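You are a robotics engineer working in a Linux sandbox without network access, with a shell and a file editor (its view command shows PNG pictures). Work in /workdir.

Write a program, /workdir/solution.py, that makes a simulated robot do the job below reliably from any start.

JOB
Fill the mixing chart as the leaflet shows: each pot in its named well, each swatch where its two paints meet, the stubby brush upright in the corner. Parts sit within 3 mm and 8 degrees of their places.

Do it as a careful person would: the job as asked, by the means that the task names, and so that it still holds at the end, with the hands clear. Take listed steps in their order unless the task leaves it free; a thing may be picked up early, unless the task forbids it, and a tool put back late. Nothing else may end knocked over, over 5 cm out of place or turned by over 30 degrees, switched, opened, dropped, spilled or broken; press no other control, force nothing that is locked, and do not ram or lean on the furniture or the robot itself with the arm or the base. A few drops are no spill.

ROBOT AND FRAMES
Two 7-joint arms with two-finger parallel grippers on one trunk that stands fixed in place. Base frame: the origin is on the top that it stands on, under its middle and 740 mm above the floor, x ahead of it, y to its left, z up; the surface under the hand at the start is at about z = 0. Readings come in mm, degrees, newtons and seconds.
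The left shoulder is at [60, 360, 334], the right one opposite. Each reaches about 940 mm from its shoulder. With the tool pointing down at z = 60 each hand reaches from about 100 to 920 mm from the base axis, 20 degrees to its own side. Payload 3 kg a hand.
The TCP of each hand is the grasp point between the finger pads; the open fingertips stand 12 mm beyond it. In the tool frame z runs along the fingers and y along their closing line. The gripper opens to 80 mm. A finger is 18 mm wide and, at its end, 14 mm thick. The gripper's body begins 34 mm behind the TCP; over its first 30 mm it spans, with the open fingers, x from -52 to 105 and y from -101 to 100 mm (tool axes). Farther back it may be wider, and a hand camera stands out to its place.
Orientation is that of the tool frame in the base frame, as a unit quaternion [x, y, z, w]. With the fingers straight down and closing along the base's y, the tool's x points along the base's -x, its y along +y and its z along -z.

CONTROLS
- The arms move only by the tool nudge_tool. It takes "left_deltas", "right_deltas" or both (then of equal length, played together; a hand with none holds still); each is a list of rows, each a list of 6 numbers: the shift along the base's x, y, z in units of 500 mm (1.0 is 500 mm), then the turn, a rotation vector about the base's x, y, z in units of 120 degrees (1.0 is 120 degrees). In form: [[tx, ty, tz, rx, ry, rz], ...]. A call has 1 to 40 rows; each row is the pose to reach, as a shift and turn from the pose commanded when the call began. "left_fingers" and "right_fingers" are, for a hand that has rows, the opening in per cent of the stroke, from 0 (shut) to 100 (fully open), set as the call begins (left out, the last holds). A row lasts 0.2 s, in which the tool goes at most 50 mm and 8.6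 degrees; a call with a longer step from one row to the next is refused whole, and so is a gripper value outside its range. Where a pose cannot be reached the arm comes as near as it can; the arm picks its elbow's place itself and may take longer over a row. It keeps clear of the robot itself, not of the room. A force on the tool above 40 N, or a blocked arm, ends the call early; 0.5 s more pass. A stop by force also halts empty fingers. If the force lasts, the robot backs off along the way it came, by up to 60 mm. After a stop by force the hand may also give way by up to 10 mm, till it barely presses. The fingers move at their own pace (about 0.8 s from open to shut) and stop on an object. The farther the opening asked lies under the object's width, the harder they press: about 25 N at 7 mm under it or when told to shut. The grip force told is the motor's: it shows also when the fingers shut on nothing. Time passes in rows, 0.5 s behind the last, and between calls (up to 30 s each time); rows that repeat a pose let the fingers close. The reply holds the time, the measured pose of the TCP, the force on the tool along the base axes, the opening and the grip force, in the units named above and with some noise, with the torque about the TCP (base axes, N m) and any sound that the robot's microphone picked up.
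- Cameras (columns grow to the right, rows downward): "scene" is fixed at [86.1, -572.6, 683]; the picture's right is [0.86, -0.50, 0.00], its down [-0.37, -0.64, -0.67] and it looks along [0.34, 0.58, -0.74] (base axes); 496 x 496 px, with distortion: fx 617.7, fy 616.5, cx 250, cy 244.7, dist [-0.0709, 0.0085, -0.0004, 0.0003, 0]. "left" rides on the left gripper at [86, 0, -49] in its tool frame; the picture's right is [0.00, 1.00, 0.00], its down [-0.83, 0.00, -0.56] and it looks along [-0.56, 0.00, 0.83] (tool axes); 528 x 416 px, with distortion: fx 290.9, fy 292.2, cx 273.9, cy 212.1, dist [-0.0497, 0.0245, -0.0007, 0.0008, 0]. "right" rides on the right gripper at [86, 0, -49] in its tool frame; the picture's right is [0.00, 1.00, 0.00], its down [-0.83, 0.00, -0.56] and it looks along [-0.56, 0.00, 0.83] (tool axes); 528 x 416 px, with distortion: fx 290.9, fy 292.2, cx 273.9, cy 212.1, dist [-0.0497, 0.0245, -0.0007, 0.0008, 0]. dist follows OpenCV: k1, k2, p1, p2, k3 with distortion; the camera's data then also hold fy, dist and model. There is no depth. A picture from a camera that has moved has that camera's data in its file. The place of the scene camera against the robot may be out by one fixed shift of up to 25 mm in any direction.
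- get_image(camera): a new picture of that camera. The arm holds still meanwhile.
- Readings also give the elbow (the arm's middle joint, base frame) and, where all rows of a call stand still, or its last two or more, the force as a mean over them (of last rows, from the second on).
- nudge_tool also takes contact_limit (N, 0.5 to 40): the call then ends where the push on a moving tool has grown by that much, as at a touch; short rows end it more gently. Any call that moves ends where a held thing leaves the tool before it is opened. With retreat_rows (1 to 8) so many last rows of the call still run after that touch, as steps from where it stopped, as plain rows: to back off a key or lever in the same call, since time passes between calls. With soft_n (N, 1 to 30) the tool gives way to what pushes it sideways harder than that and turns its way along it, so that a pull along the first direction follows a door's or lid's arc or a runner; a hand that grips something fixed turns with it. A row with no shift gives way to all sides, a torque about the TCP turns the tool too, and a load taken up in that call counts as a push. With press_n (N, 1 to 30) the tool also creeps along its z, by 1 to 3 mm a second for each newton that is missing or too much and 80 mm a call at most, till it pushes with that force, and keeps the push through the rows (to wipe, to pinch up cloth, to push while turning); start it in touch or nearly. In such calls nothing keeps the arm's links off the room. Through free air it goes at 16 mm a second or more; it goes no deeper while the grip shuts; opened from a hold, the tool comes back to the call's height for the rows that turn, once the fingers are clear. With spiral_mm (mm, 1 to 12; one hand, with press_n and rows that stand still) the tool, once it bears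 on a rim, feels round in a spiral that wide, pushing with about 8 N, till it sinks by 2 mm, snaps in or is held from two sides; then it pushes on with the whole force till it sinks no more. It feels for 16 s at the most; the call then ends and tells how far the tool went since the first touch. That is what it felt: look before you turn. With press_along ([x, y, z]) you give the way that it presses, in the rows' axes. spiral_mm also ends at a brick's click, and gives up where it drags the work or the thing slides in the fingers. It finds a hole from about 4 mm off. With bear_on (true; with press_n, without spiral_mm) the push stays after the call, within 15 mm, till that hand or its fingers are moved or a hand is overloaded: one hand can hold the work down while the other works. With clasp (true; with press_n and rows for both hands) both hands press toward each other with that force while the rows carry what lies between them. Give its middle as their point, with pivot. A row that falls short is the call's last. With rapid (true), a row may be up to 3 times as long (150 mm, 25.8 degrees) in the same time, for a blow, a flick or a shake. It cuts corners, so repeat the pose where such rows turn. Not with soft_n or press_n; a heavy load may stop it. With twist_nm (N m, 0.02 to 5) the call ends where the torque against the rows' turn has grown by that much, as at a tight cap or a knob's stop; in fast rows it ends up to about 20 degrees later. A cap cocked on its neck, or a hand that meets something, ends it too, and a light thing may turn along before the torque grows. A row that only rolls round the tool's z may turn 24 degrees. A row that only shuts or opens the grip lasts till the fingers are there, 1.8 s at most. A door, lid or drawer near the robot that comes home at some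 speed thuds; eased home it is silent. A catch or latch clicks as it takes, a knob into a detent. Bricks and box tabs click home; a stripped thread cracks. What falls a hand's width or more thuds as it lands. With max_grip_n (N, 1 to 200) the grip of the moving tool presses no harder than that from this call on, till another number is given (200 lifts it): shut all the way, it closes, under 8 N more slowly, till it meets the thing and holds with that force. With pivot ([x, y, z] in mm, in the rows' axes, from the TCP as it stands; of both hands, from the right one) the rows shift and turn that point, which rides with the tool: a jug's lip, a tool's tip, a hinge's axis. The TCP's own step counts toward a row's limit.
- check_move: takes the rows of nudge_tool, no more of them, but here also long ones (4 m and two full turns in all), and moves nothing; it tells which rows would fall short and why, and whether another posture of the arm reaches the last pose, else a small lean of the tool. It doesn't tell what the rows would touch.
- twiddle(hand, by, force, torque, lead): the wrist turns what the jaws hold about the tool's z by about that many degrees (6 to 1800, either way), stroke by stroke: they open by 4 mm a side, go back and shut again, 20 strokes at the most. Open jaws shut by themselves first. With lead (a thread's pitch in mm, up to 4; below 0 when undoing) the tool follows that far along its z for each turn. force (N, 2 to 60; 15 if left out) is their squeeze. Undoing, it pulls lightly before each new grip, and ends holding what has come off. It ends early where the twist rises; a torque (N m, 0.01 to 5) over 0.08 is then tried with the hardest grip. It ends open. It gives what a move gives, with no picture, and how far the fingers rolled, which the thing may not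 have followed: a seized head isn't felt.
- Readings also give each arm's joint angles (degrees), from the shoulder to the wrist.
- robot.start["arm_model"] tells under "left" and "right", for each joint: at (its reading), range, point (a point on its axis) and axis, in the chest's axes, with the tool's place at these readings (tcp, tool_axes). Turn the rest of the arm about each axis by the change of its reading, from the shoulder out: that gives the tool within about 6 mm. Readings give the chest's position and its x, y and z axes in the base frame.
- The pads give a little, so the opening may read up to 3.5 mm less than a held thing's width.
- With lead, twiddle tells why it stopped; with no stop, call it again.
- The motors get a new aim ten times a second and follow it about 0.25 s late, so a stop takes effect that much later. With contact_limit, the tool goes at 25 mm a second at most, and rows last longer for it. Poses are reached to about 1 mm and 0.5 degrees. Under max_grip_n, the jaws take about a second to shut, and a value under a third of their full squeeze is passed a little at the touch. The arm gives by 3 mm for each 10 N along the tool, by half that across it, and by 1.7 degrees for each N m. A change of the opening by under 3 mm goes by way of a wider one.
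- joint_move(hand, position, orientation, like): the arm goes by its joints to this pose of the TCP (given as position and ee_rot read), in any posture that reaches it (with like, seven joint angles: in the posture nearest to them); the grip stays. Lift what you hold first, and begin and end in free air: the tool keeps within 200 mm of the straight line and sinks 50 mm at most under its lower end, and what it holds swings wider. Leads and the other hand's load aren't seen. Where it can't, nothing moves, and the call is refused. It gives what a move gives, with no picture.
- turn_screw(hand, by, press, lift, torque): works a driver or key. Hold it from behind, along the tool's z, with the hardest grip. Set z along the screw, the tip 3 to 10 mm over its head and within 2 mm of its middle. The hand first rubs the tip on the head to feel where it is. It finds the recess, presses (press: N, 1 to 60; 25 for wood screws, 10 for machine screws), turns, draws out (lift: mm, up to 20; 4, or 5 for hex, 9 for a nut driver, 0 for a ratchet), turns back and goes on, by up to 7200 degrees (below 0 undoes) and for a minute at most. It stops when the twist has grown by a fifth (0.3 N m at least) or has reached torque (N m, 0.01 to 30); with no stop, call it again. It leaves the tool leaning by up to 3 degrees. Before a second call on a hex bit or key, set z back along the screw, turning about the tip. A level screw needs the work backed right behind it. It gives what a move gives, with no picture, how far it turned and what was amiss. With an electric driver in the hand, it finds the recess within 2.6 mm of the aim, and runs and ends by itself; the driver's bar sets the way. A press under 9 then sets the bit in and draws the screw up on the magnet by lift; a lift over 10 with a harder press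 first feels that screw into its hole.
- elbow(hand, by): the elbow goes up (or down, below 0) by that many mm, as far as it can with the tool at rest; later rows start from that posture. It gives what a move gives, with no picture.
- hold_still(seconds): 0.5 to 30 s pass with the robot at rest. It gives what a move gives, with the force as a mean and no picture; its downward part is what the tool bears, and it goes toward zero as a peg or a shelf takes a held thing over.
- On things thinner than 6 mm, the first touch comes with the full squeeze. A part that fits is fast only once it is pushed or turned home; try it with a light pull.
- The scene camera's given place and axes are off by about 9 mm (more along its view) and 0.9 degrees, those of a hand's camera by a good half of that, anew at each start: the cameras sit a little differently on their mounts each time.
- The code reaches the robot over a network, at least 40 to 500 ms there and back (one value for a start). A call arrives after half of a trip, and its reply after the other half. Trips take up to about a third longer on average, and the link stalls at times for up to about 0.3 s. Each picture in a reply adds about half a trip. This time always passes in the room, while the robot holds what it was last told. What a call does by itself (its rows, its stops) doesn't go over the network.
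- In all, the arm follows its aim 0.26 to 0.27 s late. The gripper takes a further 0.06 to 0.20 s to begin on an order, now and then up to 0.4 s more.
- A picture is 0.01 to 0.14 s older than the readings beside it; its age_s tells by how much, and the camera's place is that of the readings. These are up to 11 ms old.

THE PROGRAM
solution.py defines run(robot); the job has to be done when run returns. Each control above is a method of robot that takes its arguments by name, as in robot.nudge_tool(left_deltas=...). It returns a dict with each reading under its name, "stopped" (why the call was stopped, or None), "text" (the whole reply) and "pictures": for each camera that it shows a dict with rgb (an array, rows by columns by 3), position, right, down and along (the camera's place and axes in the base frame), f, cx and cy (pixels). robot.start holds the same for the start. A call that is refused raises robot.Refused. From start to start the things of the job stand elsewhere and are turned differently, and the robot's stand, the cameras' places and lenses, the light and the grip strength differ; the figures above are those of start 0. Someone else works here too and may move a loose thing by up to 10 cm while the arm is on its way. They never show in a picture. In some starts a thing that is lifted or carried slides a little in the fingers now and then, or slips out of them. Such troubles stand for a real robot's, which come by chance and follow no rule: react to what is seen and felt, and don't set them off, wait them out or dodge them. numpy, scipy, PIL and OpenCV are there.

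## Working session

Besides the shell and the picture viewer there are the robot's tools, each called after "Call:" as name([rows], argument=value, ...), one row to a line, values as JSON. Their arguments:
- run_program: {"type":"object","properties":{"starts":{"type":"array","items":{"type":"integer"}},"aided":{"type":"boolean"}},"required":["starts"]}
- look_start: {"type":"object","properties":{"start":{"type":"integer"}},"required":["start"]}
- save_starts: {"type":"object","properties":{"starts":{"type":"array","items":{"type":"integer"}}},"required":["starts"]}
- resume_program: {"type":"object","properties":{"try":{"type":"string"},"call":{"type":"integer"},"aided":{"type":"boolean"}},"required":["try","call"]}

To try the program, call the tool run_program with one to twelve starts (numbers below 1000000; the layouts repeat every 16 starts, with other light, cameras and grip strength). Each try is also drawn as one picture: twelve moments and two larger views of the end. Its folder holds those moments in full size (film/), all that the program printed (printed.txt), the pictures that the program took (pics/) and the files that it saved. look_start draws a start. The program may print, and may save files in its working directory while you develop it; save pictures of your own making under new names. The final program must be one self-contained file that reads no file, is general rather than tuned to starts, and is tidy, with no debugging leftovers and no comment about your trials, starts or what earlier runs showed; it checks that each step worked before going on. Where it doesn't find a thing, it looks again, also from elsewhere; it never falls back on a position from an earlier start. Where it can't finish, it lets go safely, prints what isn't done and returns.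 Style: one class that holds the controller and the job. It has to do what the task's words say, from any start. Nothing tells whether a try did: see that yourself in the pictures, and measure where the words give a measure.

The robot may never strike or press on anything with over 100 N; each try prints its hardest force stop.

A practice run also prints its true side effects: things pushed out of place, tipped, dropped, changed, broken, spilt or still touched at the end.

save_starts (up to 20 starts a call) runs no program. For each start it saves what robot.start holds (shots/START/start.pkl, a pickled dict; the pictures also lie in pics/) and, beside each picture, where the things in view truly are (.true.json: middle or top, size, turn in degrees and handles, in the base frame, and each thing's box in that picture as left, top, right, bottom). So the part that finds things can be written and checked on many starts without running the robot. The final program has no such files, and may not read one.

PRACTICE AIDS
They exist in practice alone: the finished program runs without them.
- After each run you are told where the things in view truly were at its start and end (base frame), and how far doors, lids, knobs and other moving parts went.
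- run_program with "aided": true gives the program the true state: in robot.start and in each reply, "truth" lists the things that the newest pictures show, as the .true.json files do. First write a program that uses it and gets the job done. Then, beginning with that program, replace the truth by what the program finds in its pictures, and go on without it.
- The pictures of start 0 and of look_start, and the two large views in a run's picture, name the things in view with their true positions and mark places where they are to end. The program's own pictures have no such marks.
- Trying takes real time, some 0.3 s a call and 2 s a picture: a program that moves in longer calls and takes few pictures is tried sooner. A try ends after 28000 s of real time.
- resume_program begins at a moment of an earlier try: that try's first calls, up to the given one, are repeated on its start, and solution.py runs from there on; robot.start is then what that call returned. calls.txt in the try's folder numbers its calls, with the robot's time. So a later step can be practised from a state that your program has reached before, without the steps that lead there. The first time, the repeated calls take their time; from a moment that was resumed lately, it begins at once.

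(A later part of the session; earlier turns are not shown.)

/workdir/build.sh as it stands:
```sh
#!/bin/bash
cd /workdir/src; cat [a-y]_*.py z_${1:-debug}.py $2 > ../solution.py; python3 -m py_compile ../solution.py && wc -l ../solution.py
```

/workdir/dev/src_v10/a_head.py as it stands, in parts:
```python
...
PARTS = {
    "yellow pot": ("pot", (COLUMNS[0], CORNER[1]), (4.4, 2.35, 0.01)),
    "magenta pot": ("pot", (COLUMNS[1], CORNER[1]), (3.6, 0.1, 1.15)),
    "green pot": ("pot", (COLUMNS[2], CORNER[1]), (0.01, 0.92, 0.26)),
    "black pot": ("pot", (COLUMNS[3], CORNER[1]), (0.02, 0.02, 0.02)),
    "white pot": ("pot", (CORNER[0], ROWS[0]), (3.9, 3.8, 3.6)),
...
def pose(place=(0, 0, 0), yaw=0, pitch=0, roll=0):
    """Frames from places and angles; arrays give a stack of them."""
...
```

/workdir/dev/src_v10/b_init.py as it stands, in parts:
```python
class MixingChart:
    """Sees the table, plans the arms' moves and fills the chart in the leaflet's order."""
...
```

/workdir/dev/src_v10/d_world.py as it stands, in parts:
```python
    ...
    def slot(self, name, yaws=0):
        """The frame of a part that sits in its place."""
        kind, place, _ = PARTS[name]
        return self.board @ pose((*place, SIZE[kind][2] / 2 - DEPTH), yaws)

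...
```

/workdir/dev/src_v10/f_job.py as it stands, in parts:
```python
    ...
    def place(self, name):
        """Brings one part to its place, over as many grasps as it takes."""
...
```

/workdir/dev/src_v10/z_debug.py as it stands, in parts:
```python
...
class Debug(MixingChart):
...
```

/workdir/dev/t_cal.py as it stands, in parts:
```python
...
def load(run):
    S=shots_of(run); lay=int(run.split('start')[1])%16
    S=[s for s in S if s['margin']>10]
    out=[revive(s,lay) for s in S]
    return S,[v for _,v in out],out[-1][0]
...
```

View /workdir/pics/m.png

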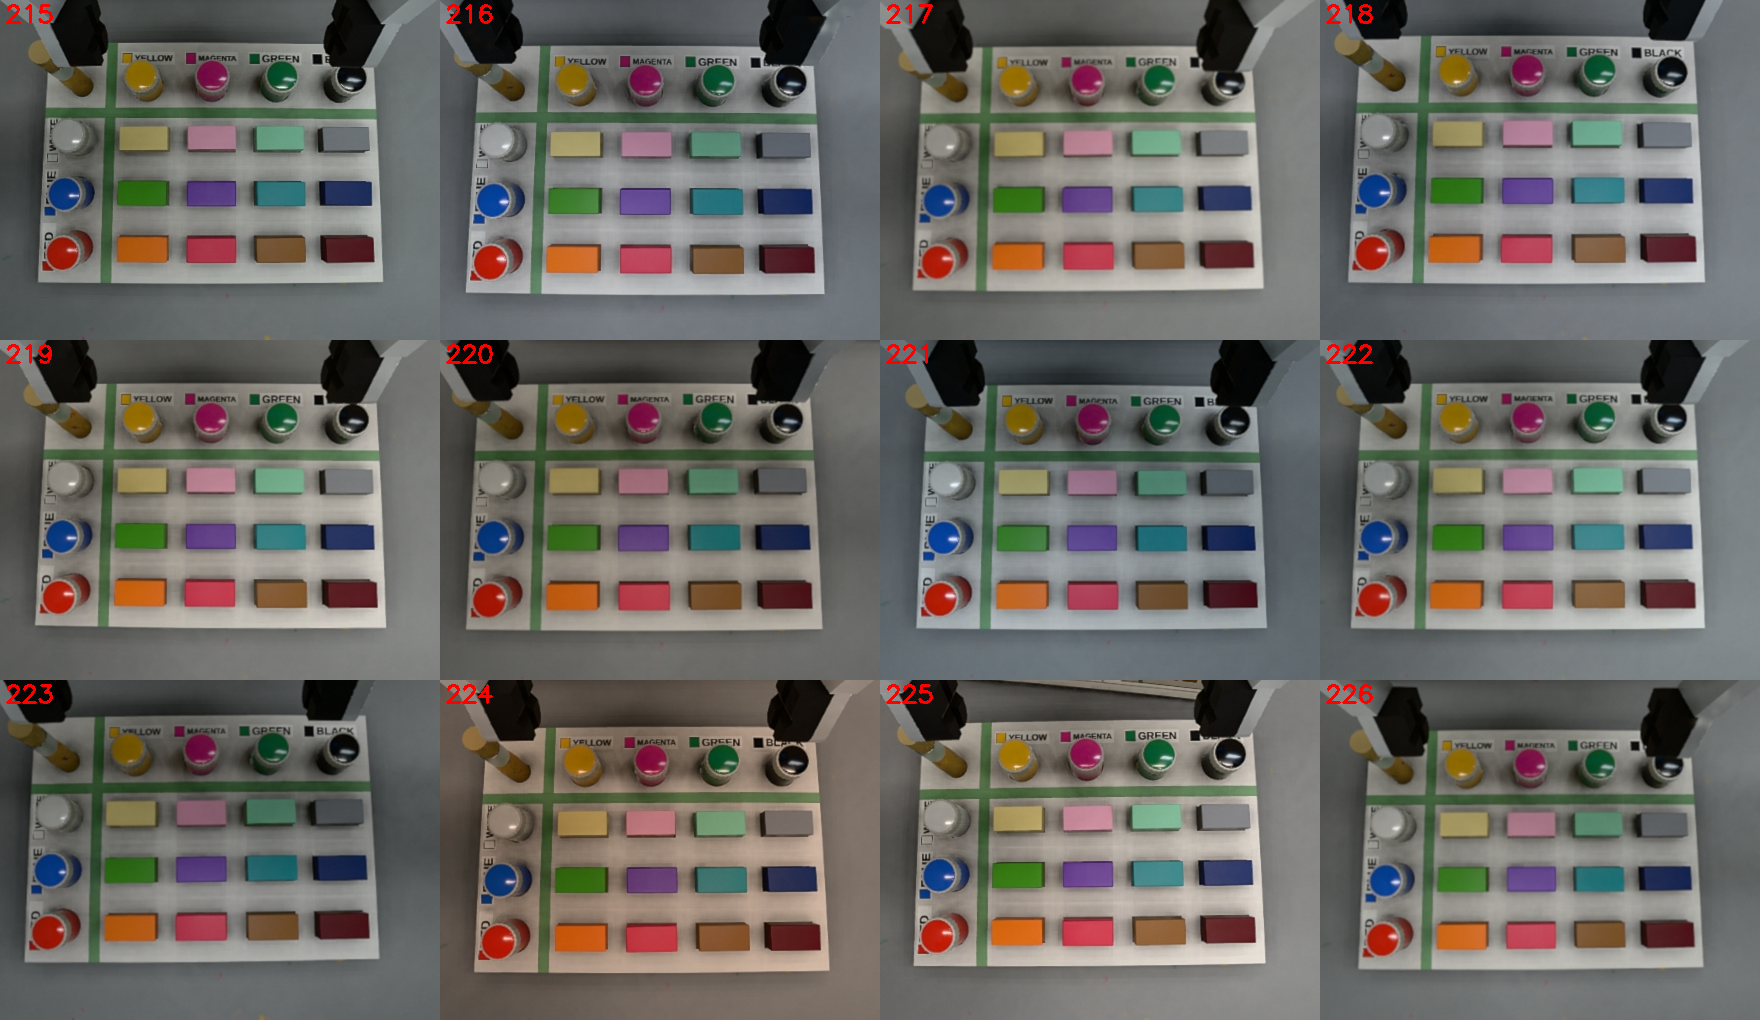

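```bash
cd /workdir && grep -E 'way' runs/02[78]_*/printed.txt runs/032_*/printed.txt | sed 's/runs\///; s/\/printed.txt:Trouble//' | uniq -c; grep -l 'no clear way' runs/02[2-6]*/log.txt; cp -r runs/032_start218 runs/032_start220 runs/032_start221 keep/; ./build.sh debug
```

```text
      2 027_start186: no clear way for the arm.
      1 027_start186: the left arm refuses the way.
      1 027_start186: no clear way for the arm.
      2 027_start188: the right arm refuses the way.
      2 027_start188: no clear way for the arm.
      1 027_start189: no clear way for the arm.
      2 028_start195: the right arm refuses the way.
      1 028_start197: the right arm refuses the way.
      1 028_start198: the right arm refuses the way.
      1 028_start199: the left arm refuses the way.
      2 028_start202: no clear way for the arm.
      1 028_start202: the left arm refuses the way.
      1 028_start202: no clear way for the arm.
      2 028_start211: the right arm refuses the way.
      1 028_start213: the right arm refuses the way.
      1 028_start214: the right arm refuses the way.
      2 032_start218: no clear way for the arm.
      1 032_start218: the left arm refuses the way.
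      1 032_start218: no clear way for the arm.
      2 032_start220: the right arm refuses the way.
      1 032_start220: no clear way for the arm.
      1 032_start221: no clear way for the arm.
runs/022_start138/log.txt
runs/022_start140/log.txt
runs/022_start154/log.txt
runs/023_start157/log.txt
runs/023_start170/log.txt
runs/025_start172/log.txt
runs/025_start173/log.txt
1477 ../solution.py
```

```bash
cd /workdir && cp dev/final_v10.py solution.py && md5sum solution.py && rm -rf keep/032_*
```

```text
2ed7734ff4e35e255337f2cfb3cd6789  solution.py
```

Call:
run_program(starts=[227,228,229,230,231,232,233,234,235,236,237,238])

```text
start 227: the program ran to its end; ended at 1067 s after 637 calls; force stops 0; side effects: none; picture: runs/033_start227/film.png
truly, at the start (base frame, mm): yellow sample pot middle [318.0, 410.0, 17.0], turned -165.0 degrees; magenta sample pot middle [576.0, 389.0, 17.0], turned -171.0 degrees; green sample pot middle [201.0, 430.0, 17.0], turned 126.0 degrees; black sample pot middle [297.0, 354.0, 17.0], turned 47.0 degrees; white sample pot middle [449.0, 372.0, 17.0], turned 12.0 degrees; blue sample pot middle [221.0, 285.0, 17.0], turned 45.0 degrees; red sample pot middle [359.0, 296.0, 17.0], turned -131.0 degrees; cream swatch middle [256.0, -155.0, 10.0], turned -131.0 degrees; pale pink swatch middle [110.0, 65.0, 10.0], turned 47.0 degrees; mint swatch middle [209.0, -335.0, 10.0], turned 28.0 degrees; grey swatch middle [453.0, 95.0, 10.0], turned -43.0 degrees; leaf green swatch middle [332.0, -183.0, 10.0], turned 53.0 degrees; violet swatch middle [476.0, -337.0, 10.0], turned 119.0 degrees; teal swatch middle [381.0, -249.0, 10.0], turned -104.0 degrees; navy swatch middle [192.0, -212.0, 10.0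], turned 98.0 degrees; orange swatch middle [345.0, -319.0, 10.0], turned 130.0 degrees
truly, at the end (base frame, mm): yellow sample pot middle [369.0, 131.0, 31.0], turned -86.0 degrees; magenta sample pot middle [370.0, 68.0, 31.0], turned 146.0 degrees; green sample pot middle [371.0, 7.0, 31.0], turned 51.0 degrees; black sample pot middle [371.0, -55.0, 31.0], turned 18.0 degrees; white sample pot middle [318.0, 194.0, 31.0], turned 12.0 degrees; blue sample pot middle [268.0, 193.0, 31.0], turned -32.0 degrees; red sample pot middle [218.0, 193.0, 31.0], turned -115.0 degrees; cream swatch middle [318.0, 131.0, 24.0], turned -89.0 degrees; pale pink swatch middle [318.0, 69.0, 24.0], turned 91.0 degrees; mint swatch middle [319.0, 6.0, 24.0], turned -89.0 degrees; grey swatch middle [320.0, -56.0, 24.0], turned -89.0 degrees; leaf green swatch middle [268.0, 130.0, 24.0], turned 91.0 degrees; violet swatch middle [269.0, 68.0, 24.0], turned -89.0 degrees; teal swatch middle [269.0, 5.0, 24.0], turned -89.0 degrees; navy swatch middle [270.0, -56.0, 24.0], turned 90.0 degrees; orange swatch middle [218.0, 129.0, 24.0], turned 91.0 degrees
Trouble: the yellow pot slipped out of the fingers.
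Trouble: the right arm refuses the way.
Trouble: the right arm refuses the way.
Trouble: the maroon swatch slipped out of the fingers.
The chart is complete.

start 228: the program ran to its end; ended at 816 s after 473 calls; force stops 0; side effects: none; picture: runs/033_start228/film.png
truly, at the start (base frame, mm): yellow sample pot middle [156.0, 557.0, 17.0], turned -171.0 degrees; magenta sample pot middle [200.0, 483.0, 17.0], turned -27.0 degrees; green sample pot middle [309.0, 464.0, 17.0], turned -36.0 degrees; black sample pot middle [207.0, 579.0, 17.0], turned 172.0 degrees; white sample pot middle [398.0, 482.0, 17.0], turned 45.0 degrees; blue sample pot middle [307.0, 634.0, 17.0], turned -18.0 degrees; red sample pot middle [487.0, 550.0, 17.0], turned -162.0 degrees; cream swatch middle [259.0, -135.0, 10.0], turned 104.0 degrees; pale pink swatch middle [315.0, -314.0, 10.0], turned -139.0 degrees; mint swatch middle [160.0, -163.0, 10.0], turned 65.0 degrees; grey swatch middle [391.0, -109.0, 10.0], turned -136.0 degrees; leaf green swatch middle [188.0, -9.0, 10.0], turned 176.0 degrees; violet swatch middle [289.0, -43.0, 10.0], turned 146.0 degrees; teal swatch middle [439.0, -38.0, 10.0], turned -170.0 degrees; navy swatch middle [525.0, -83.0, 10.0], turned -86.0 degrees; orange swatch middle [225.0, -226.0, 10.0], turned 133.0 degrees
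truly, at the end (base frame, mm): yellow sample pot middle [421.0, 232.0, 31.0], turned 114.0 degrees; magenta sample pot middle [421.0, 170.0, 31.0], turned -101.0 degrees; green sample pot middle [421.0, 107.0, 31.0], turned -96.0 degrees; black sample pot middle [421.0, 46.0, 31.0], turned 67.0 degrees; white sample pot middle [369.0, 294.0, 31.0], turned 15.0 degrees; blue sample pot middle [319.0, 295.0, 31.0], turned -47.0 degrees; red sample pot middle [269.0, 295.0, 31.0], turned 153.0 degrees; cream swatch middle [369.0, 232.0, 24.0], turned 90.0 degrees; pale pink swatch middle [369.0, 170.0, 24.0], turned -90.0 degrees; mint swatch middle [369.0, 108.0, 24.0], turned 90.0 degrees; grey swatch middle [369.0, 46.0, 24.0], turned -90.0 degrees; leaf green swatch middle [319.0, 232.0, 24.0], turned 90.0 degrees; violet swatch middle [319.0, 170.0, 24.0], turned -90.0 degrees; teal swatch middle [319.0, 108.0, 24.0], turned -90.0 degrees; navy swatch middle [319.0, 46.0, 24.0], turned -90.0 degrees; orange swatch middle [269.0, 232.0, 24.0], turned 90.0 degrees
The chart is complete.

start 229: the program ran to its end; ended at 1774 s after 860 calls; force stops 0; side effects: none; picture: runs/033_start229/film.png
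truly, at the start (base frame, mm): yellow sample pot middle [411.0, 386.0, 17.0], turned -155.0 degrees; magenta sample pot middle [185.0, 271.0, 17.0], turned 53.0 degrees; green sample pot middle [212.0, 409.0, 17.0], turned 144.0 degrees; black sample pot middle [292.0, 367.0, 17.0], turned -46.0 degrees; white sample pot middle [508.0, 276.0, 17.0], turned -77.0 degrees; blue sample pot middle [488.0, 350.0, 17.0], turned -24.0 degrees; red sample pot middle [589.0, 376.0, 17.0], turned 150.0 degrees; cream swatch middle [489.0, -201.0, 10.0], turned 180.0 degrees; pale pink swatch middle [240.0, -221.0, 10.0], turned -171.0 degrees; mint swatch middle [380.0, -86.0, 10.0], turned 6.0 degrees; grey swatch middle [448.0, -306.0, 10.0], turned 61.0 degrees; leaf green swatch middle [282.0, -99.0, 10.0], turned 61.0 degrees; violet swatch middle [239.0, -359.0, 10.0], turned -69.0 degrees; teal swatch middle [435.0, -418.0, 10.0], turned -166.0 degrees; navy swatch middle [298.0, -309.0, 10.0], turned -51.0 degrees; orange swatch middle [148.0, -42.0, 10.0], turned -145.0 degrees
truly, at the end (base frame, mm): yellow sample pot middle [421.0, 181.0, 31.0], turned -79.0 degrees; magenta sample pot middle [421.0, 120.0, 31.0], turned 38.0 degrees; green sample pot middle [421.0, 58.0, 31.0], turned -112.0 degrees; black sample pot middle [420.0, -5.0, 31.0], turned -38.0 degrees; white sample pot middle [369.0, 245.0, 31.0], turned -92.0 degrees; blue sample pot middle [319.0, 245.0, 31.0], turned -134.0 degrees; red sample pot middle [269.0, 245.0, 31.0], turned 74.0 degrees; cream swatch middle [369.0, 181.0, 24.0], turned -90.0 degrees; pale pink swatch middle [369.0, 120.0, 24.0], turned -90.0 degrees; mint swatch middle [369.0, 57.0, 24.0], turned 90.0 degrees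; grey swatch middle [369.0, -4.0, 24.0], turned 90.0 degrees; leaf green swatch middle [319.0, 182.0, 24.0], turned 90.0 degrees; violet swatch middle [319.0, 120.0, 24.0], turned -90.0 degrees; teal swatch middle [319.0, 57.0, 24.0], turned -90.0 degrees; navy swatch middle [319.0, -4.0, 24.0], turned -90.0 degrees; orange swatch middle [269.0, 182.0, 24.0], turned -90.0 degrees
Trouble: the yellow pot slipped out of the fingers.
Trouble: the right arm refuses the way.
Trouble: the green pot slipped out of the fingers.
Trouble: the black pot slipped out of the fingers.
Trouble: not where it was: black pot.
Trouble: the black pot slipped out of the fingers.
Trouble: not where it was: blue pot.
Trouble: the mint swatch slipped out of the fingers.
The chart is complete.

start 230: the program ran to its end; ended at 1141 s after 605 calls; force stops 0; side effects: none; picture: runs/033_start230/film.png
truly, at the start (base frame, mm): yellow sample pot middle [512.0, 381.0, 17.0], turned -148.0 degrees; magenta sample pot middle [497.0, 71.0, 17.0], turned 177.0 degrees; green sample pot middle [373.0, 368.0, 17.0], turned 18.0 degrees; black sample pot middle [286.0, 447.0, 17.0], turned -39.0 degrees; white sample pot middle [427.0, 517.0, 17.0], turned 162.0 degrees; blue sample pot middle [165.0, 205.0, 17.0], turned 105.0 degrees; red sample pot middle [235.0, 340.0, 17.0], turned 107.0 degrees; cream swatch middle [255.0, -251.0, 10.0], turned -71.0 degrees; pale pink swatch middle [482.0, -358.0, 10.0], turned -37.0 degrees; mint swatch middle [362.0, -233.0, 10.0], turned -116.0 degrees; grey swatch middle [452.0, -220.0, 10.0], turned 105.0 degrees; leaf green swatch middle [627.0, -215.0, 10.0], turned 99.0 degrees; violet swatch middle [421.0, -277.0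, 10.0], turned 15.0 degrees; teal swatch middle [275.0, -187.0, 10.0], turned 25.0 degrees; navy swatch middle [102.0, -33.0, 10.0], turned -120.0 degrees; orange swatch middle [302.0, -309.0, 10.0], turned 5.0 degrees
truly, at the end (base frame, mm): yellow sample pot middle [420.0, 131.0, 31.0], turned -177.0 degrees; magenta sample pot middle [421.0, 69.0, 31.0], turned -168.0 degrees; green sample pot middle [421.0, 7.0, 31.0], turned 3.0 degrees; black sample pot middle [422.0, -55.0, 31.0], turned -99.0 degrees; white sample pot middle [369.0, 194.0, 31.0], turned 119.0 degrees; blue sample pot middle [319.0, 194.0, 31.0], turned 91.0 degrees; red sample pot middle [268.0, 194.0, 31.0], turned 136.0 degrees; cream swatch middle [369.0, 131.0, 24.0], turned -90.0 degrees; pale pink swatch middle [369.0, 69.0, 24.0], turned 90.0 degrees; mint swatch middle [369.0, 8.0, 24.0], turned -90.0 degrees; grey swatch middle [370.0, -54.0, 24.0], turned 90.0 degrees; leaf green swatch middle [319.0, 131.0, 24.0], turned 90.0 degrees; violet swatch middle [318.0, 69.0, 24.0], turned 90.0 degrees; teal swatch middle [319.0, 7.0, 24.0], turned 90.0 degrees; navy swatch middle [319.0, -55.0, 24.0], turned 90.0 degrees; orange swatch middle [269.0, 131.0, 24.0], turned 90.0 degrees
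Trouble: not where it was: magenta pot.
Trouble: the right arm refuses the way.
The chart is complete.

start 231: the program ran to its end; ended at 951 s after 537 calls; force stops 0; side effects: none; picture: runs/033_start231/film.png
truly, at the start (base frame, mm): yellow sample pot middle [502.0, 225.0, 17.0], turned 48.0 degrees; magenta sample pot middle [393.0, 384.0, 17.0], turned -68.0 degrees; green sample pot middle [377.0, 475.0, 17.0], turned 4.0 degrees; black sample pot middle [286.0, 434.0, 17.0], turned 96.0 degrees; white sample pot middle [483.0, 541.0, 17.0], turned 3.0 degrees; blue sample pot middle [282.0, 545.0, 17.0], turned -67.0 degrees; red sample pot middle [425.0, 554.0, 17.0], turned 156.0 degrees; cream swatch middle [431.0, -194.0, 10.0], turned -52.0 degrees; pale pink swatch middle [159.0, 238.0, 10.0], turned 131.0 degrees; grey swatch middle [308.0, -105.0, 10.0], turned -112.0 degrees; leaf green swatch middle [617.0, -167.0, 10.0], turned 72.0 degrees; violet swatch middle [150.0, 67.0, 10.0], turned -106.0 degrees; teal swatch middle [504.0, -92.0, 10.0], turned -177.0 degrees; orange swatch middle [311.0, -275.0, 10.0], turned -7.0 degrees; crimson swatch middle [230.0, -281.0, 10.0], turned -58.0 degrees; brown swatch middle [234.0, -172.0, 10.0], turned 8.0 degrees
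truly, at the end (base frame, mm): yellow sample pot middle [422.0, 232.0, 31.0], turned 48.0 degrees; magenta sample pot middle [420.0, 170.0, 31.0], turned -98.0 degrees; green sample pot middle [421.0, 108.0, 31.0], turned -57.0 degrees; black sample pot middle [421.0, 46.0, 31.0], turned 36.0 degrees; white sample pot middle [369.0, 295.0, 31.0], turned -26.0 degrees; blue sample pot middle [319.0, 295.0, 31.0], turned -112.0 degrees; red sample pot middle [270.0, 295.0, 31.0], turned 95.0 degrees; cream swatch middle [369.0, 232.0, 24.0], turned -90.0 degrees; pale pink swatch middle [369.0, 170.0, 24.0], turned 91.0 degrees; mint swatch middle [370.0, 108.0, 24.0], turned -90.0 degrees; grey swatch middle [370.0, 45.0, 24.0], turned -90.0 degrees; leaf green swatch middle [319.0, 232.0, 24.0], turned 90.0 degrees; violet swatch middle [319.0, 170.0, 24.0], turned -90.0 degrees; teal swatch middle [319.0, 108.0, 24.0], turned -90.0 degrees; navy swatch middle [319.0, 46.0, 24.0], turned 90.0 degrees; orange swatch middle [269.0, 231.0, 24.0], turned -90.0 degrees
The chart is complete.

start 232: the program ran to its end; ended at 955 s after 568 calls; force stops 0; side effects: none; picture: runs/033_start232/film.png
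truly, at the start (base frame, mm): yellow sample pot middle [178.0, 182.0, 17.0], turned -34.0 degrees; magenta sample pot middle [453.0, 267.0, 17.0], turned 77.0 degrees; green sample pot middle [428.0, 437.0, 17.0], turned 35.0 degrees; black sample pot middle [273.0, 351.0, 17.0], turned 110.0 degrees; white sample pot middle [549.0, 271.0, 17.0], turned -107.0 degrees; blue sample pot middle [263.0, 416.0, 17.0], turned 3.0 degrees; red sample pot middle [340.0, 283.0, 17.0], turned 101.0 degrees; cream swatch middle [125.0, -239.0, 10.0], turned 88.0 degrees; pale pink swatch middle [171.0, 4.0, 10.0], turned 44.0 degrees; mint swatch middle [470.0, -430.0, 10.0], turned 76.0 degrees; grey swatch middle [586.0, -261.0, 10.0], turned -39.0 degrees; leaf green swatch middle [401.0, -370.0, 10.0], turned -83.0 degrees; violet swatch middle [264.0, -185.0, 10.0], turned 8.0 degrees; teal swatch middle [516.0, -222.0, 10.0], turned 9.0 degrees; navy swatch middle [259.0, -508.0, 10.0], turned -76.0 degrees; orange swatch middle [160.0, -163.0, 10.0], turned -92.0 degrees
truly, at the end (base frame, mm): yellow sample pot middle [420.0, 81.0, 31.0], turned -64.0 degrees; magenta sample pot middle [420.0, 20.0, 31.0], turned 46.0 degrees; green sample pot middle [419.0, -43.0, 31.0], turned -26.0 degrees; black sample pot middle [418.0, -104.0, 31.0], turned 65.0 degrees; white sample pot middle [369.0, 145.0, 31.0], turned -137.0 degrees; blue sample pot middle [319.0, 145.0, 31.0], turned -88.0 degrees; red sample pot middle [269.0, 146.0, 31.0], turned 100.0 degrees; cream swatch middle [368.0, 81.0, 24.0], turned 90.0 degrees; pale pink swatch middle [368.0, 20.0, 24.0], turned 89.0 degrees; mint swatch middle [367.0, -42.0, 24.0], turned 89.0 degrees; grey swatch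 middle [366.0, -105.0, 24.0], turned 89.0 degrees; leaf green swatch middle [318.0, 82.0, 24.0], turned -90.0 degrees; violet swatch middle [317.0, 20.0, 24.0], turned 90.0 degrees; teal swatch middle [317.0, -42.0, 24.0], turned 89.0 degrees; navy swatch middle [316.0, -104.0, 24.0], turned 89.0 degrees; orange swatch middle [268.0, 82.0, 24.0], turned -90.0 degrees
The chart is complete.

start 233: the program ran to its end; ended at 1162 s after 651 calls; force stops 0; side effects: none; picture: runs/033_start233/film.png
truly, at the start (base frame, mm): yellow sample pot middle [111.0, 239.0, 17.0], turned 110.0 degrees; magenta sample pot middle [184.0, 324.0, 17.0], turned -120.0 degrees; green sample pot middle [516.0, 225.0, 17.0], turned -17.0 degrees; black sample pot middle [317.0, 561.0, 17.0], turned -66.0 degrees; white sample pot middle [439.0, 414.0, 17.0], turned -174.0 degrees; blue sample pot middle [289.0, 425.0, 17.0], turned 116.0 degrees; cream swatch middle [204.0, -196.0, 10.0], turned 123.0 degrees; pale pink swatch middle [363.0, -48.0, 10.0], turned -132.0 degrees; mint swatch middle [503.0, -76.0, 10.0], turned -63.0 degrees; grey swatch middle [235.0, -301.0, 10.0], turned 78.0 degrees; leaf green swatch middle [300.0, -241.0, 10.0], turned -29.0 degrees; violet swatch middle [448.0, -331.0, 10.0], turned -176.0 degrees; teal swatch middle [393.0, -233.0, 10.0], turned -81.0 degrees; navy swatch middle [527.0, -186.0, 10.0], turned -109.0 degrees; orange swatch middle [462.0, -216.0, 10.0], turned -160.0 degrees; crimson swatch middle [310.0, -114.0, 10.0], turned 105.0 degrees
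truly, at the end (base frame, mm): yellow sample pot middle [420.0, 230.0, 31.0], turned 140.0 degrees; magenta sample pot middle [420.0, 168.0, 31.0], turned -120.0 degrees; green sample pot middle [420.0, 106.0, 31.0], turned -33.0 degrees; black sample pot middle [419.0, 44.0, 31.0], turned -141.0 degrees; white sample pot middle [369.0, 293.0, 31.0], turned -144.0 degrees; blue sample pot middle [319.0, 294.0, 31.0], turned 86.0 degrees; red sample pot middle [269.0, 295.0, 31.0], turned -31.0 degrees; cream swatch middle [369.0, 231.0, 24.0], turned 89.0 degrees; pale pink swatch middle [367.0, 168.0, 24.0], turned -91.0 degrees; mint swatch middle [367.0, 107.0, 24.0], turned -90.0 degrees; grey swatch middle [366.0, 45.0, 24.0], turned -90.0 degrees; leaf green swatch middle [319.0, 231.0, 24.0], turned -91.0 degrees; violet swatch middle [318.0, 169.0, 24.0], turned -90.0 degrees; teal swatch middle [318.0, 107.0, 24.0], turned -90.0 degrees; navy swatch middle [317.0, 45.0, 24.0], turned -91.0 degrees; orange swatch middle [269.0, 231.0, 24.0], turned -91.0 degrees
Trouble: the right arm refuses the way.
Trouble: no clear way for the arm.
Trouble: no clear way for the arm.
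Trouble: the right arm refuses the way.
Trouble: the right arm refuses the way.
Trouble: the right arm refuses the way.
Trouble: no clear way for the arm.
Trouble: the right arm refuses the way.
Trouble: the right arm refuses the way.
Trouble: the right arm refuses the way.
Trouble: no clear way for the arm.
Trouble: the right arm refuses the way.
Trouble: the right arm refuses the way.
Trouble: the right arm refuses the way.
Trouble: no clear way for the arm.
Trouble: the right arm refuses the way.
Trouble: the right arm refuses the way.
Trouble: the right arm refuses the way.
The chart is complete.

start 234: the program ran to its end; ended at 933 s after 535 calls; force stops 0; side effects: none; picture: runs/033_start234/film.png
truly, at the start (base frame, mm): yellow sample pot middle [275.0, 535.0, 17.0], turned 74.0 degrees; magenta sample pot middle [488.0, 647.0, 17.0], turned -65.0 degrees; green sample pot middle [466.0, 499.0, 17.0], turned -92.0 degrees; blue sample pot middle [403.0, 442.0, 17.0], turned 166.0 degrees; red sample pot middle [363.0, 387.0, 17.0], turned 40.0 degrees; cream swatch middle [182.0, 3.0, 10.0], turned -165.0 degrees; pale pink swatch middle [102.0, -54.0, 10.0], turned -14.0 degrees; mint swatch middle [369.0, -206.0, 10.0], turned -153.0 degrees; grey swatch middle [512.0, -192.0, 10.0], turned -106.0 degrees; leaf green swatch middle [498.0, -93.0, 10.0], turned 117.0 degrees; violet swatch middle [265.0, -70.0, 10.0], turned 121.0 degrees; teal swatch middle [352.0, -52.0, 10.0], turned 177.0 degrees; navy swatch middle [41.0, -149.0, 10.0], turned -49.0 degrees; orange swatch middle [360.0, -289.0, 10.0], turned 171.0 degrees; crimson swatch middle [328.0, -343.0, 10.0], turned 99.0 degrees; brown swatch middle [437.0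, -45.0, 10.0], turned -48.0 degrees
truly, at the end (base frame, mm): yellow sample pot middle [421.0, 231.0, 31.0], turned 14.0 degrees; magenta sample pot middle [422.0, 169.0, 31.0], turned -124.0 degrees; green sample pot middle [421.0, 108.0, 31.0], turned -159.0 degrees; black sample pot middle [422.0, 46.0, 31.0], turned -146.0 degrees; white sample pot middle [369.0, 295.0, 31.0], turned -78.0 degrees; blue sample pot middle [320.0, 295.0, 31.0], turned 135.0 degrees; red sample pot middle [270.0, 295.0, 31.0], turned 11.0 degrees; cream swatch middle [369.0, 232.0, 24.0], turned 90.0 degrees; pale pink swatch middle [369.0, 170.0, 24.0], turned -90.0 degrees; mint swatch middle [369.0, 108.0, 24.0], turned -90.0 degrees; grey swatch middle [370.0, 45.0, 24.0], turned -90.0 degrees; leaf green swatch middle [319.0, 232.0, 24.0], turned 90.0 degrees; violet swatch middle [319.0, 169.0, 24.0], turned 90.0 degrees; teal swatch middle [320.0, 108.0, 24.0], turned -90.0 degrees; navy swatch middle [319.0, 46.0, 24.0], turned 90.0 degrees; orange swatch middle [269.0, 232.0, 24.0], turned -90.0 degrees
Trouble: not where it was: green pot.
Trouble: no clear way for the arm.
Trouble: no clear way for the arm.
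Trouble: no clear way for the arm.
Trouble: no clear way for the arm.
The chart is complete.

start 235: the program ran to its end; ended at 968 s after 519 calls; force stops 0; side effects: none; picture: runs/033_start235/film.png
truly, at the start (base frame, mm): yellow sample pot middle [395.0, 444.0, 17.0], turned 179.0 degrees; magenta sample pot middle [259.0, 486.0, 17.0], turned -126.0 degrees; green sample pot middle [503.0, 115.0, 17.0], turned -18.0 degrees; black sample pot middle [175.0, 434.0, 17.0], turned -88.0 degrees; white sample pot middle [432.0, 517.0, 17.0], turned -104.0 degrees; blue sample pot middle [423.0, 659.0, 17.0], turned -139.0 degrees; red sample pot middle [553.0, 446.0, 17.0], turned 21.0 degrees; cream swatch middle [379.0, -25.0, 10.0], turned 172.0 degrees; pale pink swatch middle [287.0, -67.0, 10.0], turned 165.0 degrees; mint swatch middle [471.0, -92.0, 10.0], turned -7.0 degrees; grey swatch middle [169.0, 172.0, 10.0], turned -59.0 degrees; leaf green swatch middle [505.0, -304.0, 10.0], turned 114.0 degrees; violet swatch middle [404.0, -111.0, 10.0], turned 68.0 degrees; teal swatch middle [192.0, -146.0, 10.0], turned -100.0 degrees; navy swatch middle [288.0, -153.0, 10.0], turned 17.0 degrees; orange swatch middle [325.0, -265.0, 10.0], turned -166.0 degrees
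truly, at the end (base frame, mm): yellow sample pot middle [421.0, 232.0, 31.0], turned 149.0 degrees; magenta sample pot middle [421.0, 170.0, 31.0], turned 174.0 degrees; green sample pot middle [420.0, 109.0, 31.0], turned -19.0 degrees; black sample pot middle [421.0, 46.0, 31.0], turned -104.0 degrees; white sample pot middle [368.0, 295.0, 31.0], turned -134.0 degrees; blue sample pot middle [319.0, 294.0, 31.0], turned -139.0 degrees; red sample pot middle [268.0, 294.0, 31.0], turned -69.0 degrees; cream swatch middle [368.0, 232.0, 24.0], turned -90.0 degrees; pale pink swatch middle [369.0, 170.0, 24.0], turned 90.0 degrees; mint swatch middle [369.0, 108.0, 24.0], turned 90.0 degrees; grey swatch middle [369.0, 46.0, 24.0], turned -90.0 degrees; leaf green swatch middle [319.0, 232.0, 24.0], turned 90.0 degrees; violet swatch middle [319.0, 170.0, 24.0], turned 90.0 degrees; teal swatch middle [319.0, 108.0, 24.0], turned -90.0 degrees; navy swatch middle [319.0, 46.0, 24.0], turned 90.0 degrees; orange swatch middle [269.0, 232.0, 24.0], turned 90.0 degrees
Trouble: the violet swatch slipped out of the fingers.
The chart is complete.

start 236: the program ran to its end; ended at 1064 s after 599 calls; force stops 0; side effects: none; picture: runs/033_start236/film.png
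truly, at the start (base frame, mm): yellow sample pot middle [93.0, 185.0, 17.0], turned 49.0 degrees; magenta sample pot middle [658.0, 288.0, 17.0], turned 54.0 degrees; green sample pot middle [504.0, 419.0, 17.0], turned -124.0 degrees; black sample pot middle [463.0, 310.0, 17.0], turned 159.0 degrees; white sample pot middle [389.0, 278.0, 17.0], turned 68.0 degrees; blue sample pot middle [308.0, 270.0, 17.0], turned -29.0 degrees; red sample pot middle [175.0, 149.0, 17.0], turned -64.0 degrees; cream swatch middle [103.0, -16.0, 10.0], turned 50.0 degrees; pale pink swatch middle [267.0, -176.0, 10.0], turned -164.0 degrees; mint swatch middle [141.0, -73.0, 10.0], turned -176.0 degrees; grey swatch middle [348.0, -238.0, 10.0], turned 155.0 degrees; leaf green swatch middle [338.0, -171.0, 10.0], turned 16.0 degrees; violet swatch middle [189.0, 37.0, 10.0], turned 144.0 degrees; teal swatch middle [432.0, -138.0, 10.0], turned -139.0 degrees; navy swatch middle [405.0, -337.0, 10.0], turned 82.0 degrees; orange swatch middle [220.0, -258.0, 10.0], turned -23.0 degrees
truly, at the end (base frame, mm): yellow sample pot middle [420.0, 132.0, 31.0], turned 79.0 degrees; magenta sample pot middle [421.0, 70.0, 31.0], turned -111.0 degrees; green sample pot middle [422.0, 8.0, 31.0], turned -170.0 degrees; black sample pot middle [421.0, -54.0, 31.0], turned 115.0 degrees; white sample pot middle [370.0, 195.0, 31.0], turned 69.0 degrees; blue sample pot middle [320.0, 195.0, 31.0], turned -30.0 degrees; red sample pot middle [269.0, 195.0, 31.0], turned -79.0 degrees; cream swatch middle [369.0, 132.0, 24.0], turned 89.0 degrees; pale pink swatch middle [369.0, 70.0, 24.0], turned -90.0 degrees; mint swatch middle [369.0, 8.0, 24.0], turned -89.0 degrees; grey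 swatch middle [369.0, -54.0, 24.0], turned 90.0 degrees; leaf green swatch middle [319.0, 131.0, 24.0], turned 90.0 degrees; violet swatch middle [319.0, 70.0, 24.0], turned 90.0 degrees; teal swatch middle [319.0, 8.0, 24.0], turned -90.0 degrees; navy swatch middle [319.0, -54.0, 24.0], turned 90.0 degrees; orange swatch middle [269.0, 132.0, 24.0], turned 90.0 degrees
Trouble: the right arm refuses the way.
Trouble: the right arm refuses the way.
Trouble: no clear way for the arm.
Trouble: not where it was: orange swatch.
Trouble: no clear way for the arm.
The chart is complete.

start 237: the program ran to its end; ended at 1660 s after 834 calls; force stops 0; side effects: none; picture: runs/033_start237/film.png
truly, at the start (base frame, mm): yellow sample pot middle [256.0, 349.0, 17.0], turned -169.0 degrees; magenta sample pot middle [405.0, 267.0, 17.0], turned 124.0 degrees; green sample pot middle [243.0, 193.0, 17.0], turned -175.0 degrees; black sample pot middle [159.0, 67.0, 17.0], turned -106.0 degrees; white sample pot middle [170.0, -16.0, 17.0], turned 7.0 degrees; blue sample pot middle [487.0, 200.0, 17.0], turned 75.0 degrees; red sample pot middle [329.0, 243.0, 17.0], turned -36.0 degrees; cream swatch middle [408.0, -309.0, 10.0], turned -49.0 degrees; pale pink swatch middle [396.0, -442.0, 10.0], turned 177.0 degrees; mint swatch middle [463.0, -312.0, 10.0], turned -78.0 degrees; grey swatch middle [225.0, -292.0, 10.0], turned -118.0 degrees; leaf green swatch middle [322.0, -260.0, 10.0], turned -29.0 degrees; violet swatch middle [370.0, -378.0, 10.0], turned 107.0 degrees; teal swatch middle [420.0, -237.0, 10.0], turned -130.0 degrees; navy swatch middle [512.0, -517.0, 10.0], turned 151.0 degrees; orange swatch middle [304.0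, -433.0, 10.0], turned -166.0 degrees
truly, at the end (base frame, mm): yellow sample pot middle [422.0, 32.0, 31.0], turned 64.0 degrees; magenta sample pot middle [421.0, -31.0, 31.0], turned 94.0 degrees; green sample pot middle [421.0, -92.0, 31.0], turned 155.0 degrees; black sample pot middle [420.0, -155.0, 31.0], turned -102.0 degrees; white sample pot middle [369.0, 96.0, 31.0], turned -8.0 degrees; blue sample pot middle [319.0, 95.0, 31.0], turned 75.0 degrees; red sample pot middle [270.0, 95.0, 31.0], turned -36.0 degrees; cream swatch middle [369.0, 32.0, 24.0], turned -90.0 degrees; pale pink swatch middle [369.0, -30.0, 24.0], turned -90.0 degrees; mint swatch middle [369.0, -92.0, 24.0], turned -90.0 degrees; grey swatch middle [369.0, -154.0, 24.0], turned 89.0 degrees; leaf green swatch middle [319.0, 32.0, 24.0], turned -90.0 degrees; violet swatch middle [319.0, -30.0, 24.0], turned 90.0 degrees; teal swatch middle [319.0, -92.0, 24.0], turned -90.0 degrees; navy swatch middle [319.0, -154.0, 24.0], turned 90.0 degrees; orange swatch middle [269.0, 32.0, 24.0], turned -90.0 degrees
Trouble: no clear way for the arm.
Trouble: the yellow pot slipped out of the fingers.
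Trouble: the right arm refuses the way.
Trouble: the left arm was stopped on its way.
Trouble: the black pot slipped out of the fingers.
Trouble: the cream swatch slipped out of the fingers.
Trouble: the navy swatch slipped out of the fingers.
Trouble: the left arm refuses the way.
Trouble: the left arm was stopped on its way.
Trouble: the brown swatch slipped out of the fingers.
The chart is complete.

start 238: the program ran to its end; ended at 1011 s after 526 calls; force stops 0; side effects: none; picture: runs/033_start238/film.png
truly, at the start (base frame, mm): yellow sample pot middle [274.0, 487.0, 17.0], turned -109.0 degrees; magenta sample pot middle [429.0, 400.0, 17.0], turned 47.0 degrees; green sample pot middle [211.0, 401.0, 17.0], turned -31.0 degrees; black sample pot middle [388.0, 511.0, 17.0], turned 54.0 degrees; white sample pot middle [458.0, 508.0, 17.0], turned -62.0 degrees; blue sample pot middle [313.0, 433.0, 17.0], turned 3.0 degrees; red sample pot middle [258.0, 543.0, 17.0], turned 67.0 degrees; cream swatch middle [257.0, -109.0, 10.0], turned 33.0 degrees; pale pink swatch middle [414.0, -110.0, 10.0], turned 159.0 degrees; mint swatch middle [322.0, -135.0, 10.0], turned -14.0 degrees; grey swatch middle [304.0, -57.0, 10.0], turned -6.0 degrees; leaf green swatch middle [428.0, -185.0, 10.0], turned 39.0 degrees; violet swatch middle [391.0, -260.0, 10.0], turned 137.0 degrees; teal swatch middle [482.0, -30.0, 10.0], turned 78.0 degrees; navy swatch middle [606.0, -130.0, 10.0], turned 95.0 degrees; orange swatch middle [159.0, -19.0, 10.0], turned 78.0 degrees
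truly, at the end (base frame, mm): yellow sample pot middle [422.0, 232.0, 31.0], turned -169.0 degrees; magenta sample pot middle [421.0, 169.0, 31.0], turned 18.0 degrees; green sample pot middle [421.0, 109.0, 31.0], turned -75.0 degrees; black sample pot middle [422.0, 46.0, 31.0], turned -6.0 degrees; white sample pot middle [369.0, 295.0, 31.0], turned -93.0 degrees; blue sample pot middle [319.0, 295.0, 31.0], turned -27.0 degrees; red sample pot middle [268.0, 295.0, 31.0], turned 7.0 degrees; cream swatch middle [369.0, 232.0, 24.0], turned 90.0 degrees; pale pink swatch middle [369.0, 170.0, 24.0], turned -90.0 degrees; mint swatch middle [369.0, 108.0, 24.0], turned 90.0 degrees; grey swatch middle [369.0, 46.0, 24.0], turned -90.0 degrees; leaf green swatch middle [319.0, 232.0, 24.0], turned 90.0 degrees; violet swatch middle [319.0, 170.0, 24.0], turned -90.0 degrees; teal swatch middle [319.0, 108.0, 24.0], turned 90.0 degrees; navy swatch middle [319.0, 46.0, 24.0], turned 90.0 degrees; orange swatch middle [269.0, 232.0, 24.0], turned 90.0 degrees
Trouble: the fingers got no hold of the orange swatch.
The chart is complete.
```

```bash
cd /workdir && cp -r runs/033_start233 runs/033_start237 keep/ && cat > dev/order.py <<'E'
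exec(open('/workdir/dev/vt.py').read())
import os,json
J=MixingChart(Record(Refused=KeyError,start=pickle.load(open('/workdir/shots/0/start.pkl','rb'))))
def poses(r):
    fs=sorted(glob.glob(r+'/pics/*_left.json')+glob.glob(r+'/pics/*_right.json'),key=lambda f:int(os.path.basename(f).split('_')[0]))
    for f in fs:
        d=json.load(open(f)); M=pose(d['position']); M[:3,:3]=np.c_[d['right'],d['down'],d['along']]; yield os.path.basename(f)[:-5],M,M@inv(J.camera)
if __name__=='__main__':
  for r in sorted(glob.glob(f'/workdir/runs/{sys.argv[1]}*')):
    P=list(poses(r)); M=P[-3][1]; e,a=M[:3,3],M[:3,2]; J.board=pose(e+a*(22-e[2])/a[2],-90)
    seq=[]
    for n,M,T in P:
        if len(sys.argv)>2 and int(sys.argv[2])<=int(n.split('_')[0])<=int(sys.argv[3]): print(n,T[:3,3].round(),'y%.0f t%.0f'%(np.degrees(np.arctan2(-T[0,1],T[1,1])),np.degrees(np.arctan2(T[2,0],-T[2,2]))))
        for i,k in enumerate(PARTS):
            if norm((T-J.slot(k))[:2,3])<11 and 75<T[2,3]<128 and seq[-1:]!=[i]: seq.append(i)
    print(r[-3:],'in order' if seq==list(range(20)) else seq)
E
python3 dev/order.py '03[23]'; python3 dev/order.py 033_start233 22 48; awk '{print $4}' runs/033_start233/calls.txt | uniq -c | awk '$1>6'; grep -c -i refus runs/033_start233/calls.txt
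```

```text
215 [1, 0, 1, 2, 3, 4, 5, 6, 7, 8, 9, 10, 11, 12, 13, 14, 15, 16, 17, 18, 19]
216 [1, 0, 1, 2, 3, 4, 5, 6, 7, 8, 9, 10, 11, 12, 13, 14, 15, 16, 17, 18, 19]
217 [1, 0, 1, 2, 3, 4, 5, 6, 7, 8, 9, 10, 11, 12, 13, 14, 15, 16, 17, 18, 19]
218 [1, 0, 1, 2, 3, 4, 5, 6, 7, 8, 9, 10, 11, 12, 13, 14, 15, 16, 17, 18, 19]
219 in order
220 [1, 0, 1, 2, 3, 4, 5, 6, 7, 8, 9, 10, 11, 12, 13, 14, 15, 16, 17, 18, 19]
221 [1, 0, 1, 2, 3, 4, 5, 6, 7, 8, 9, 10, 11, 12, 13, 14, 15, 16, 17, 18, 19]
222 [1, 0, 1, 2, 3, 4, 5, 6, 7, 8, 9, 10, 11, 12, 13, 14, 15, 16, 17, 18, 19]
223 in order
224 [1, 0, 1, 2, 3, 4, 5, 6, 7, 8, 9, 10, 11, 12, 13, 14, 15, 16, 17, 18, 19]
225 [1, 0, 1, 2, 3, 4, 5, 6, 7, 8, 9, 10, 11, 12, 13, 14, 15, 16, 17, 18, 19]
226 [1, 0, 1, 2, 3, 4, 5, 6, 7, 8, 9, 10, 11, 12, 13, 14, 15, 16, 17, 18, 19]
227 [1, 0, 1, 2, 3, 4, 5, 6, 7, 8, 9, 10, 11, 12, 13, 14, 15, 16, 17, 18, 19]
228 [1, 0, 1, 2, 3, 4, 5, 6, 7, 8, 9, 10, 11, 12, 13, 14, 15, 16, 17, 18, 19]
229 [1, 0, 1, 2, 3, 4, 5, 6, 7, 8, 9, 10, 11, 12, 13, 14, 15, 16, 17, 18, 19]
230 [1, 0, 1, 2, 3, 4, 5, 6, 7, 8, 9, 10, 11, 12, 13, 14, 15, 16, 17, 18, 19]
231 [1, 0, 1, 2, 3, 4, 5, 6, 7, 8, 9, 10, 11, 12, 13, 14, 15, 16, 17, 18, 19]
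232 [1, 0, 1, 2, 3, 4, 5, 6, 7, 8, 9, 10, 11, 12, 13, 14, 15, 16, 17, 18, 19]
233 [1, 0, 2, 3, 4, 5, 6, 7, 8, 9, 10, 11, 12, 13, 14, 15, 16, 17, 18, 19, 1]
234 [1, 0, 1, 2, 3, 4, 5, 6, 7, 8, 9, 10, 11, 12, 13, 14, 15, 16, 17, 18, 19]
235 [1, 0, 1, 2, 3, 4, 5, 6, 7, 8, 9, 10, 11, 12, 13, 14, 15, 16, 17, 18, 19]
236 [1, 0, 1, 2, 3, 4, 5, 6, 7, 8, 9, 10, 11, 12, 13, 14, 15, 16, 17, 18, 19]
237 [1, 0, 1, 2, 3, 4, 5, 6, 7, 8, 9, 10, 11, 12, 13, 14, 15, 16, 17, 18, 19]
238 [1, 0, 1, 2, 3, 4, 5, 6, 7, 8, 9, 10, 11, 12, 13, 14, 15, 16, 17, 18, 19]
023_left [393. 176. 233.] y0 t34
026_left [343. 157. 167.] y70 t9
031_left [344. 195. 167.] y-70 t9
035_left [316. 157. 153.] y30 t-1
040_left [423. 176. 127.] y0 t49
047_right [393. 176. 233.] y-0 t34
233 [1, 0, 2, 3, 4, 5, 6, 7, 8, 9, 10, 11, 12, 13, 14, 15, 16, 17, 18, 19, 1]
     64 joint_move
     10 nudge_tool
     11 nudge_tool
0
```

```bash
cd /workdir && sed -i 's/and 75<T\[2,3\]<128/and 75<T[2,3]<(128 if i==19 else 110)/' dev/order.py && cat > dev/x_two.py <<'E'
Debug.fill = lambda self: [self.place(n) for n in list(PARTS)[:2]]
def _stop(self): raise RuntimeError('end of scenario')
Debug.inspect = _stop
E
./build.sh debug ../dev/x_two.py
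```

```text
1480 ../solution.py
```

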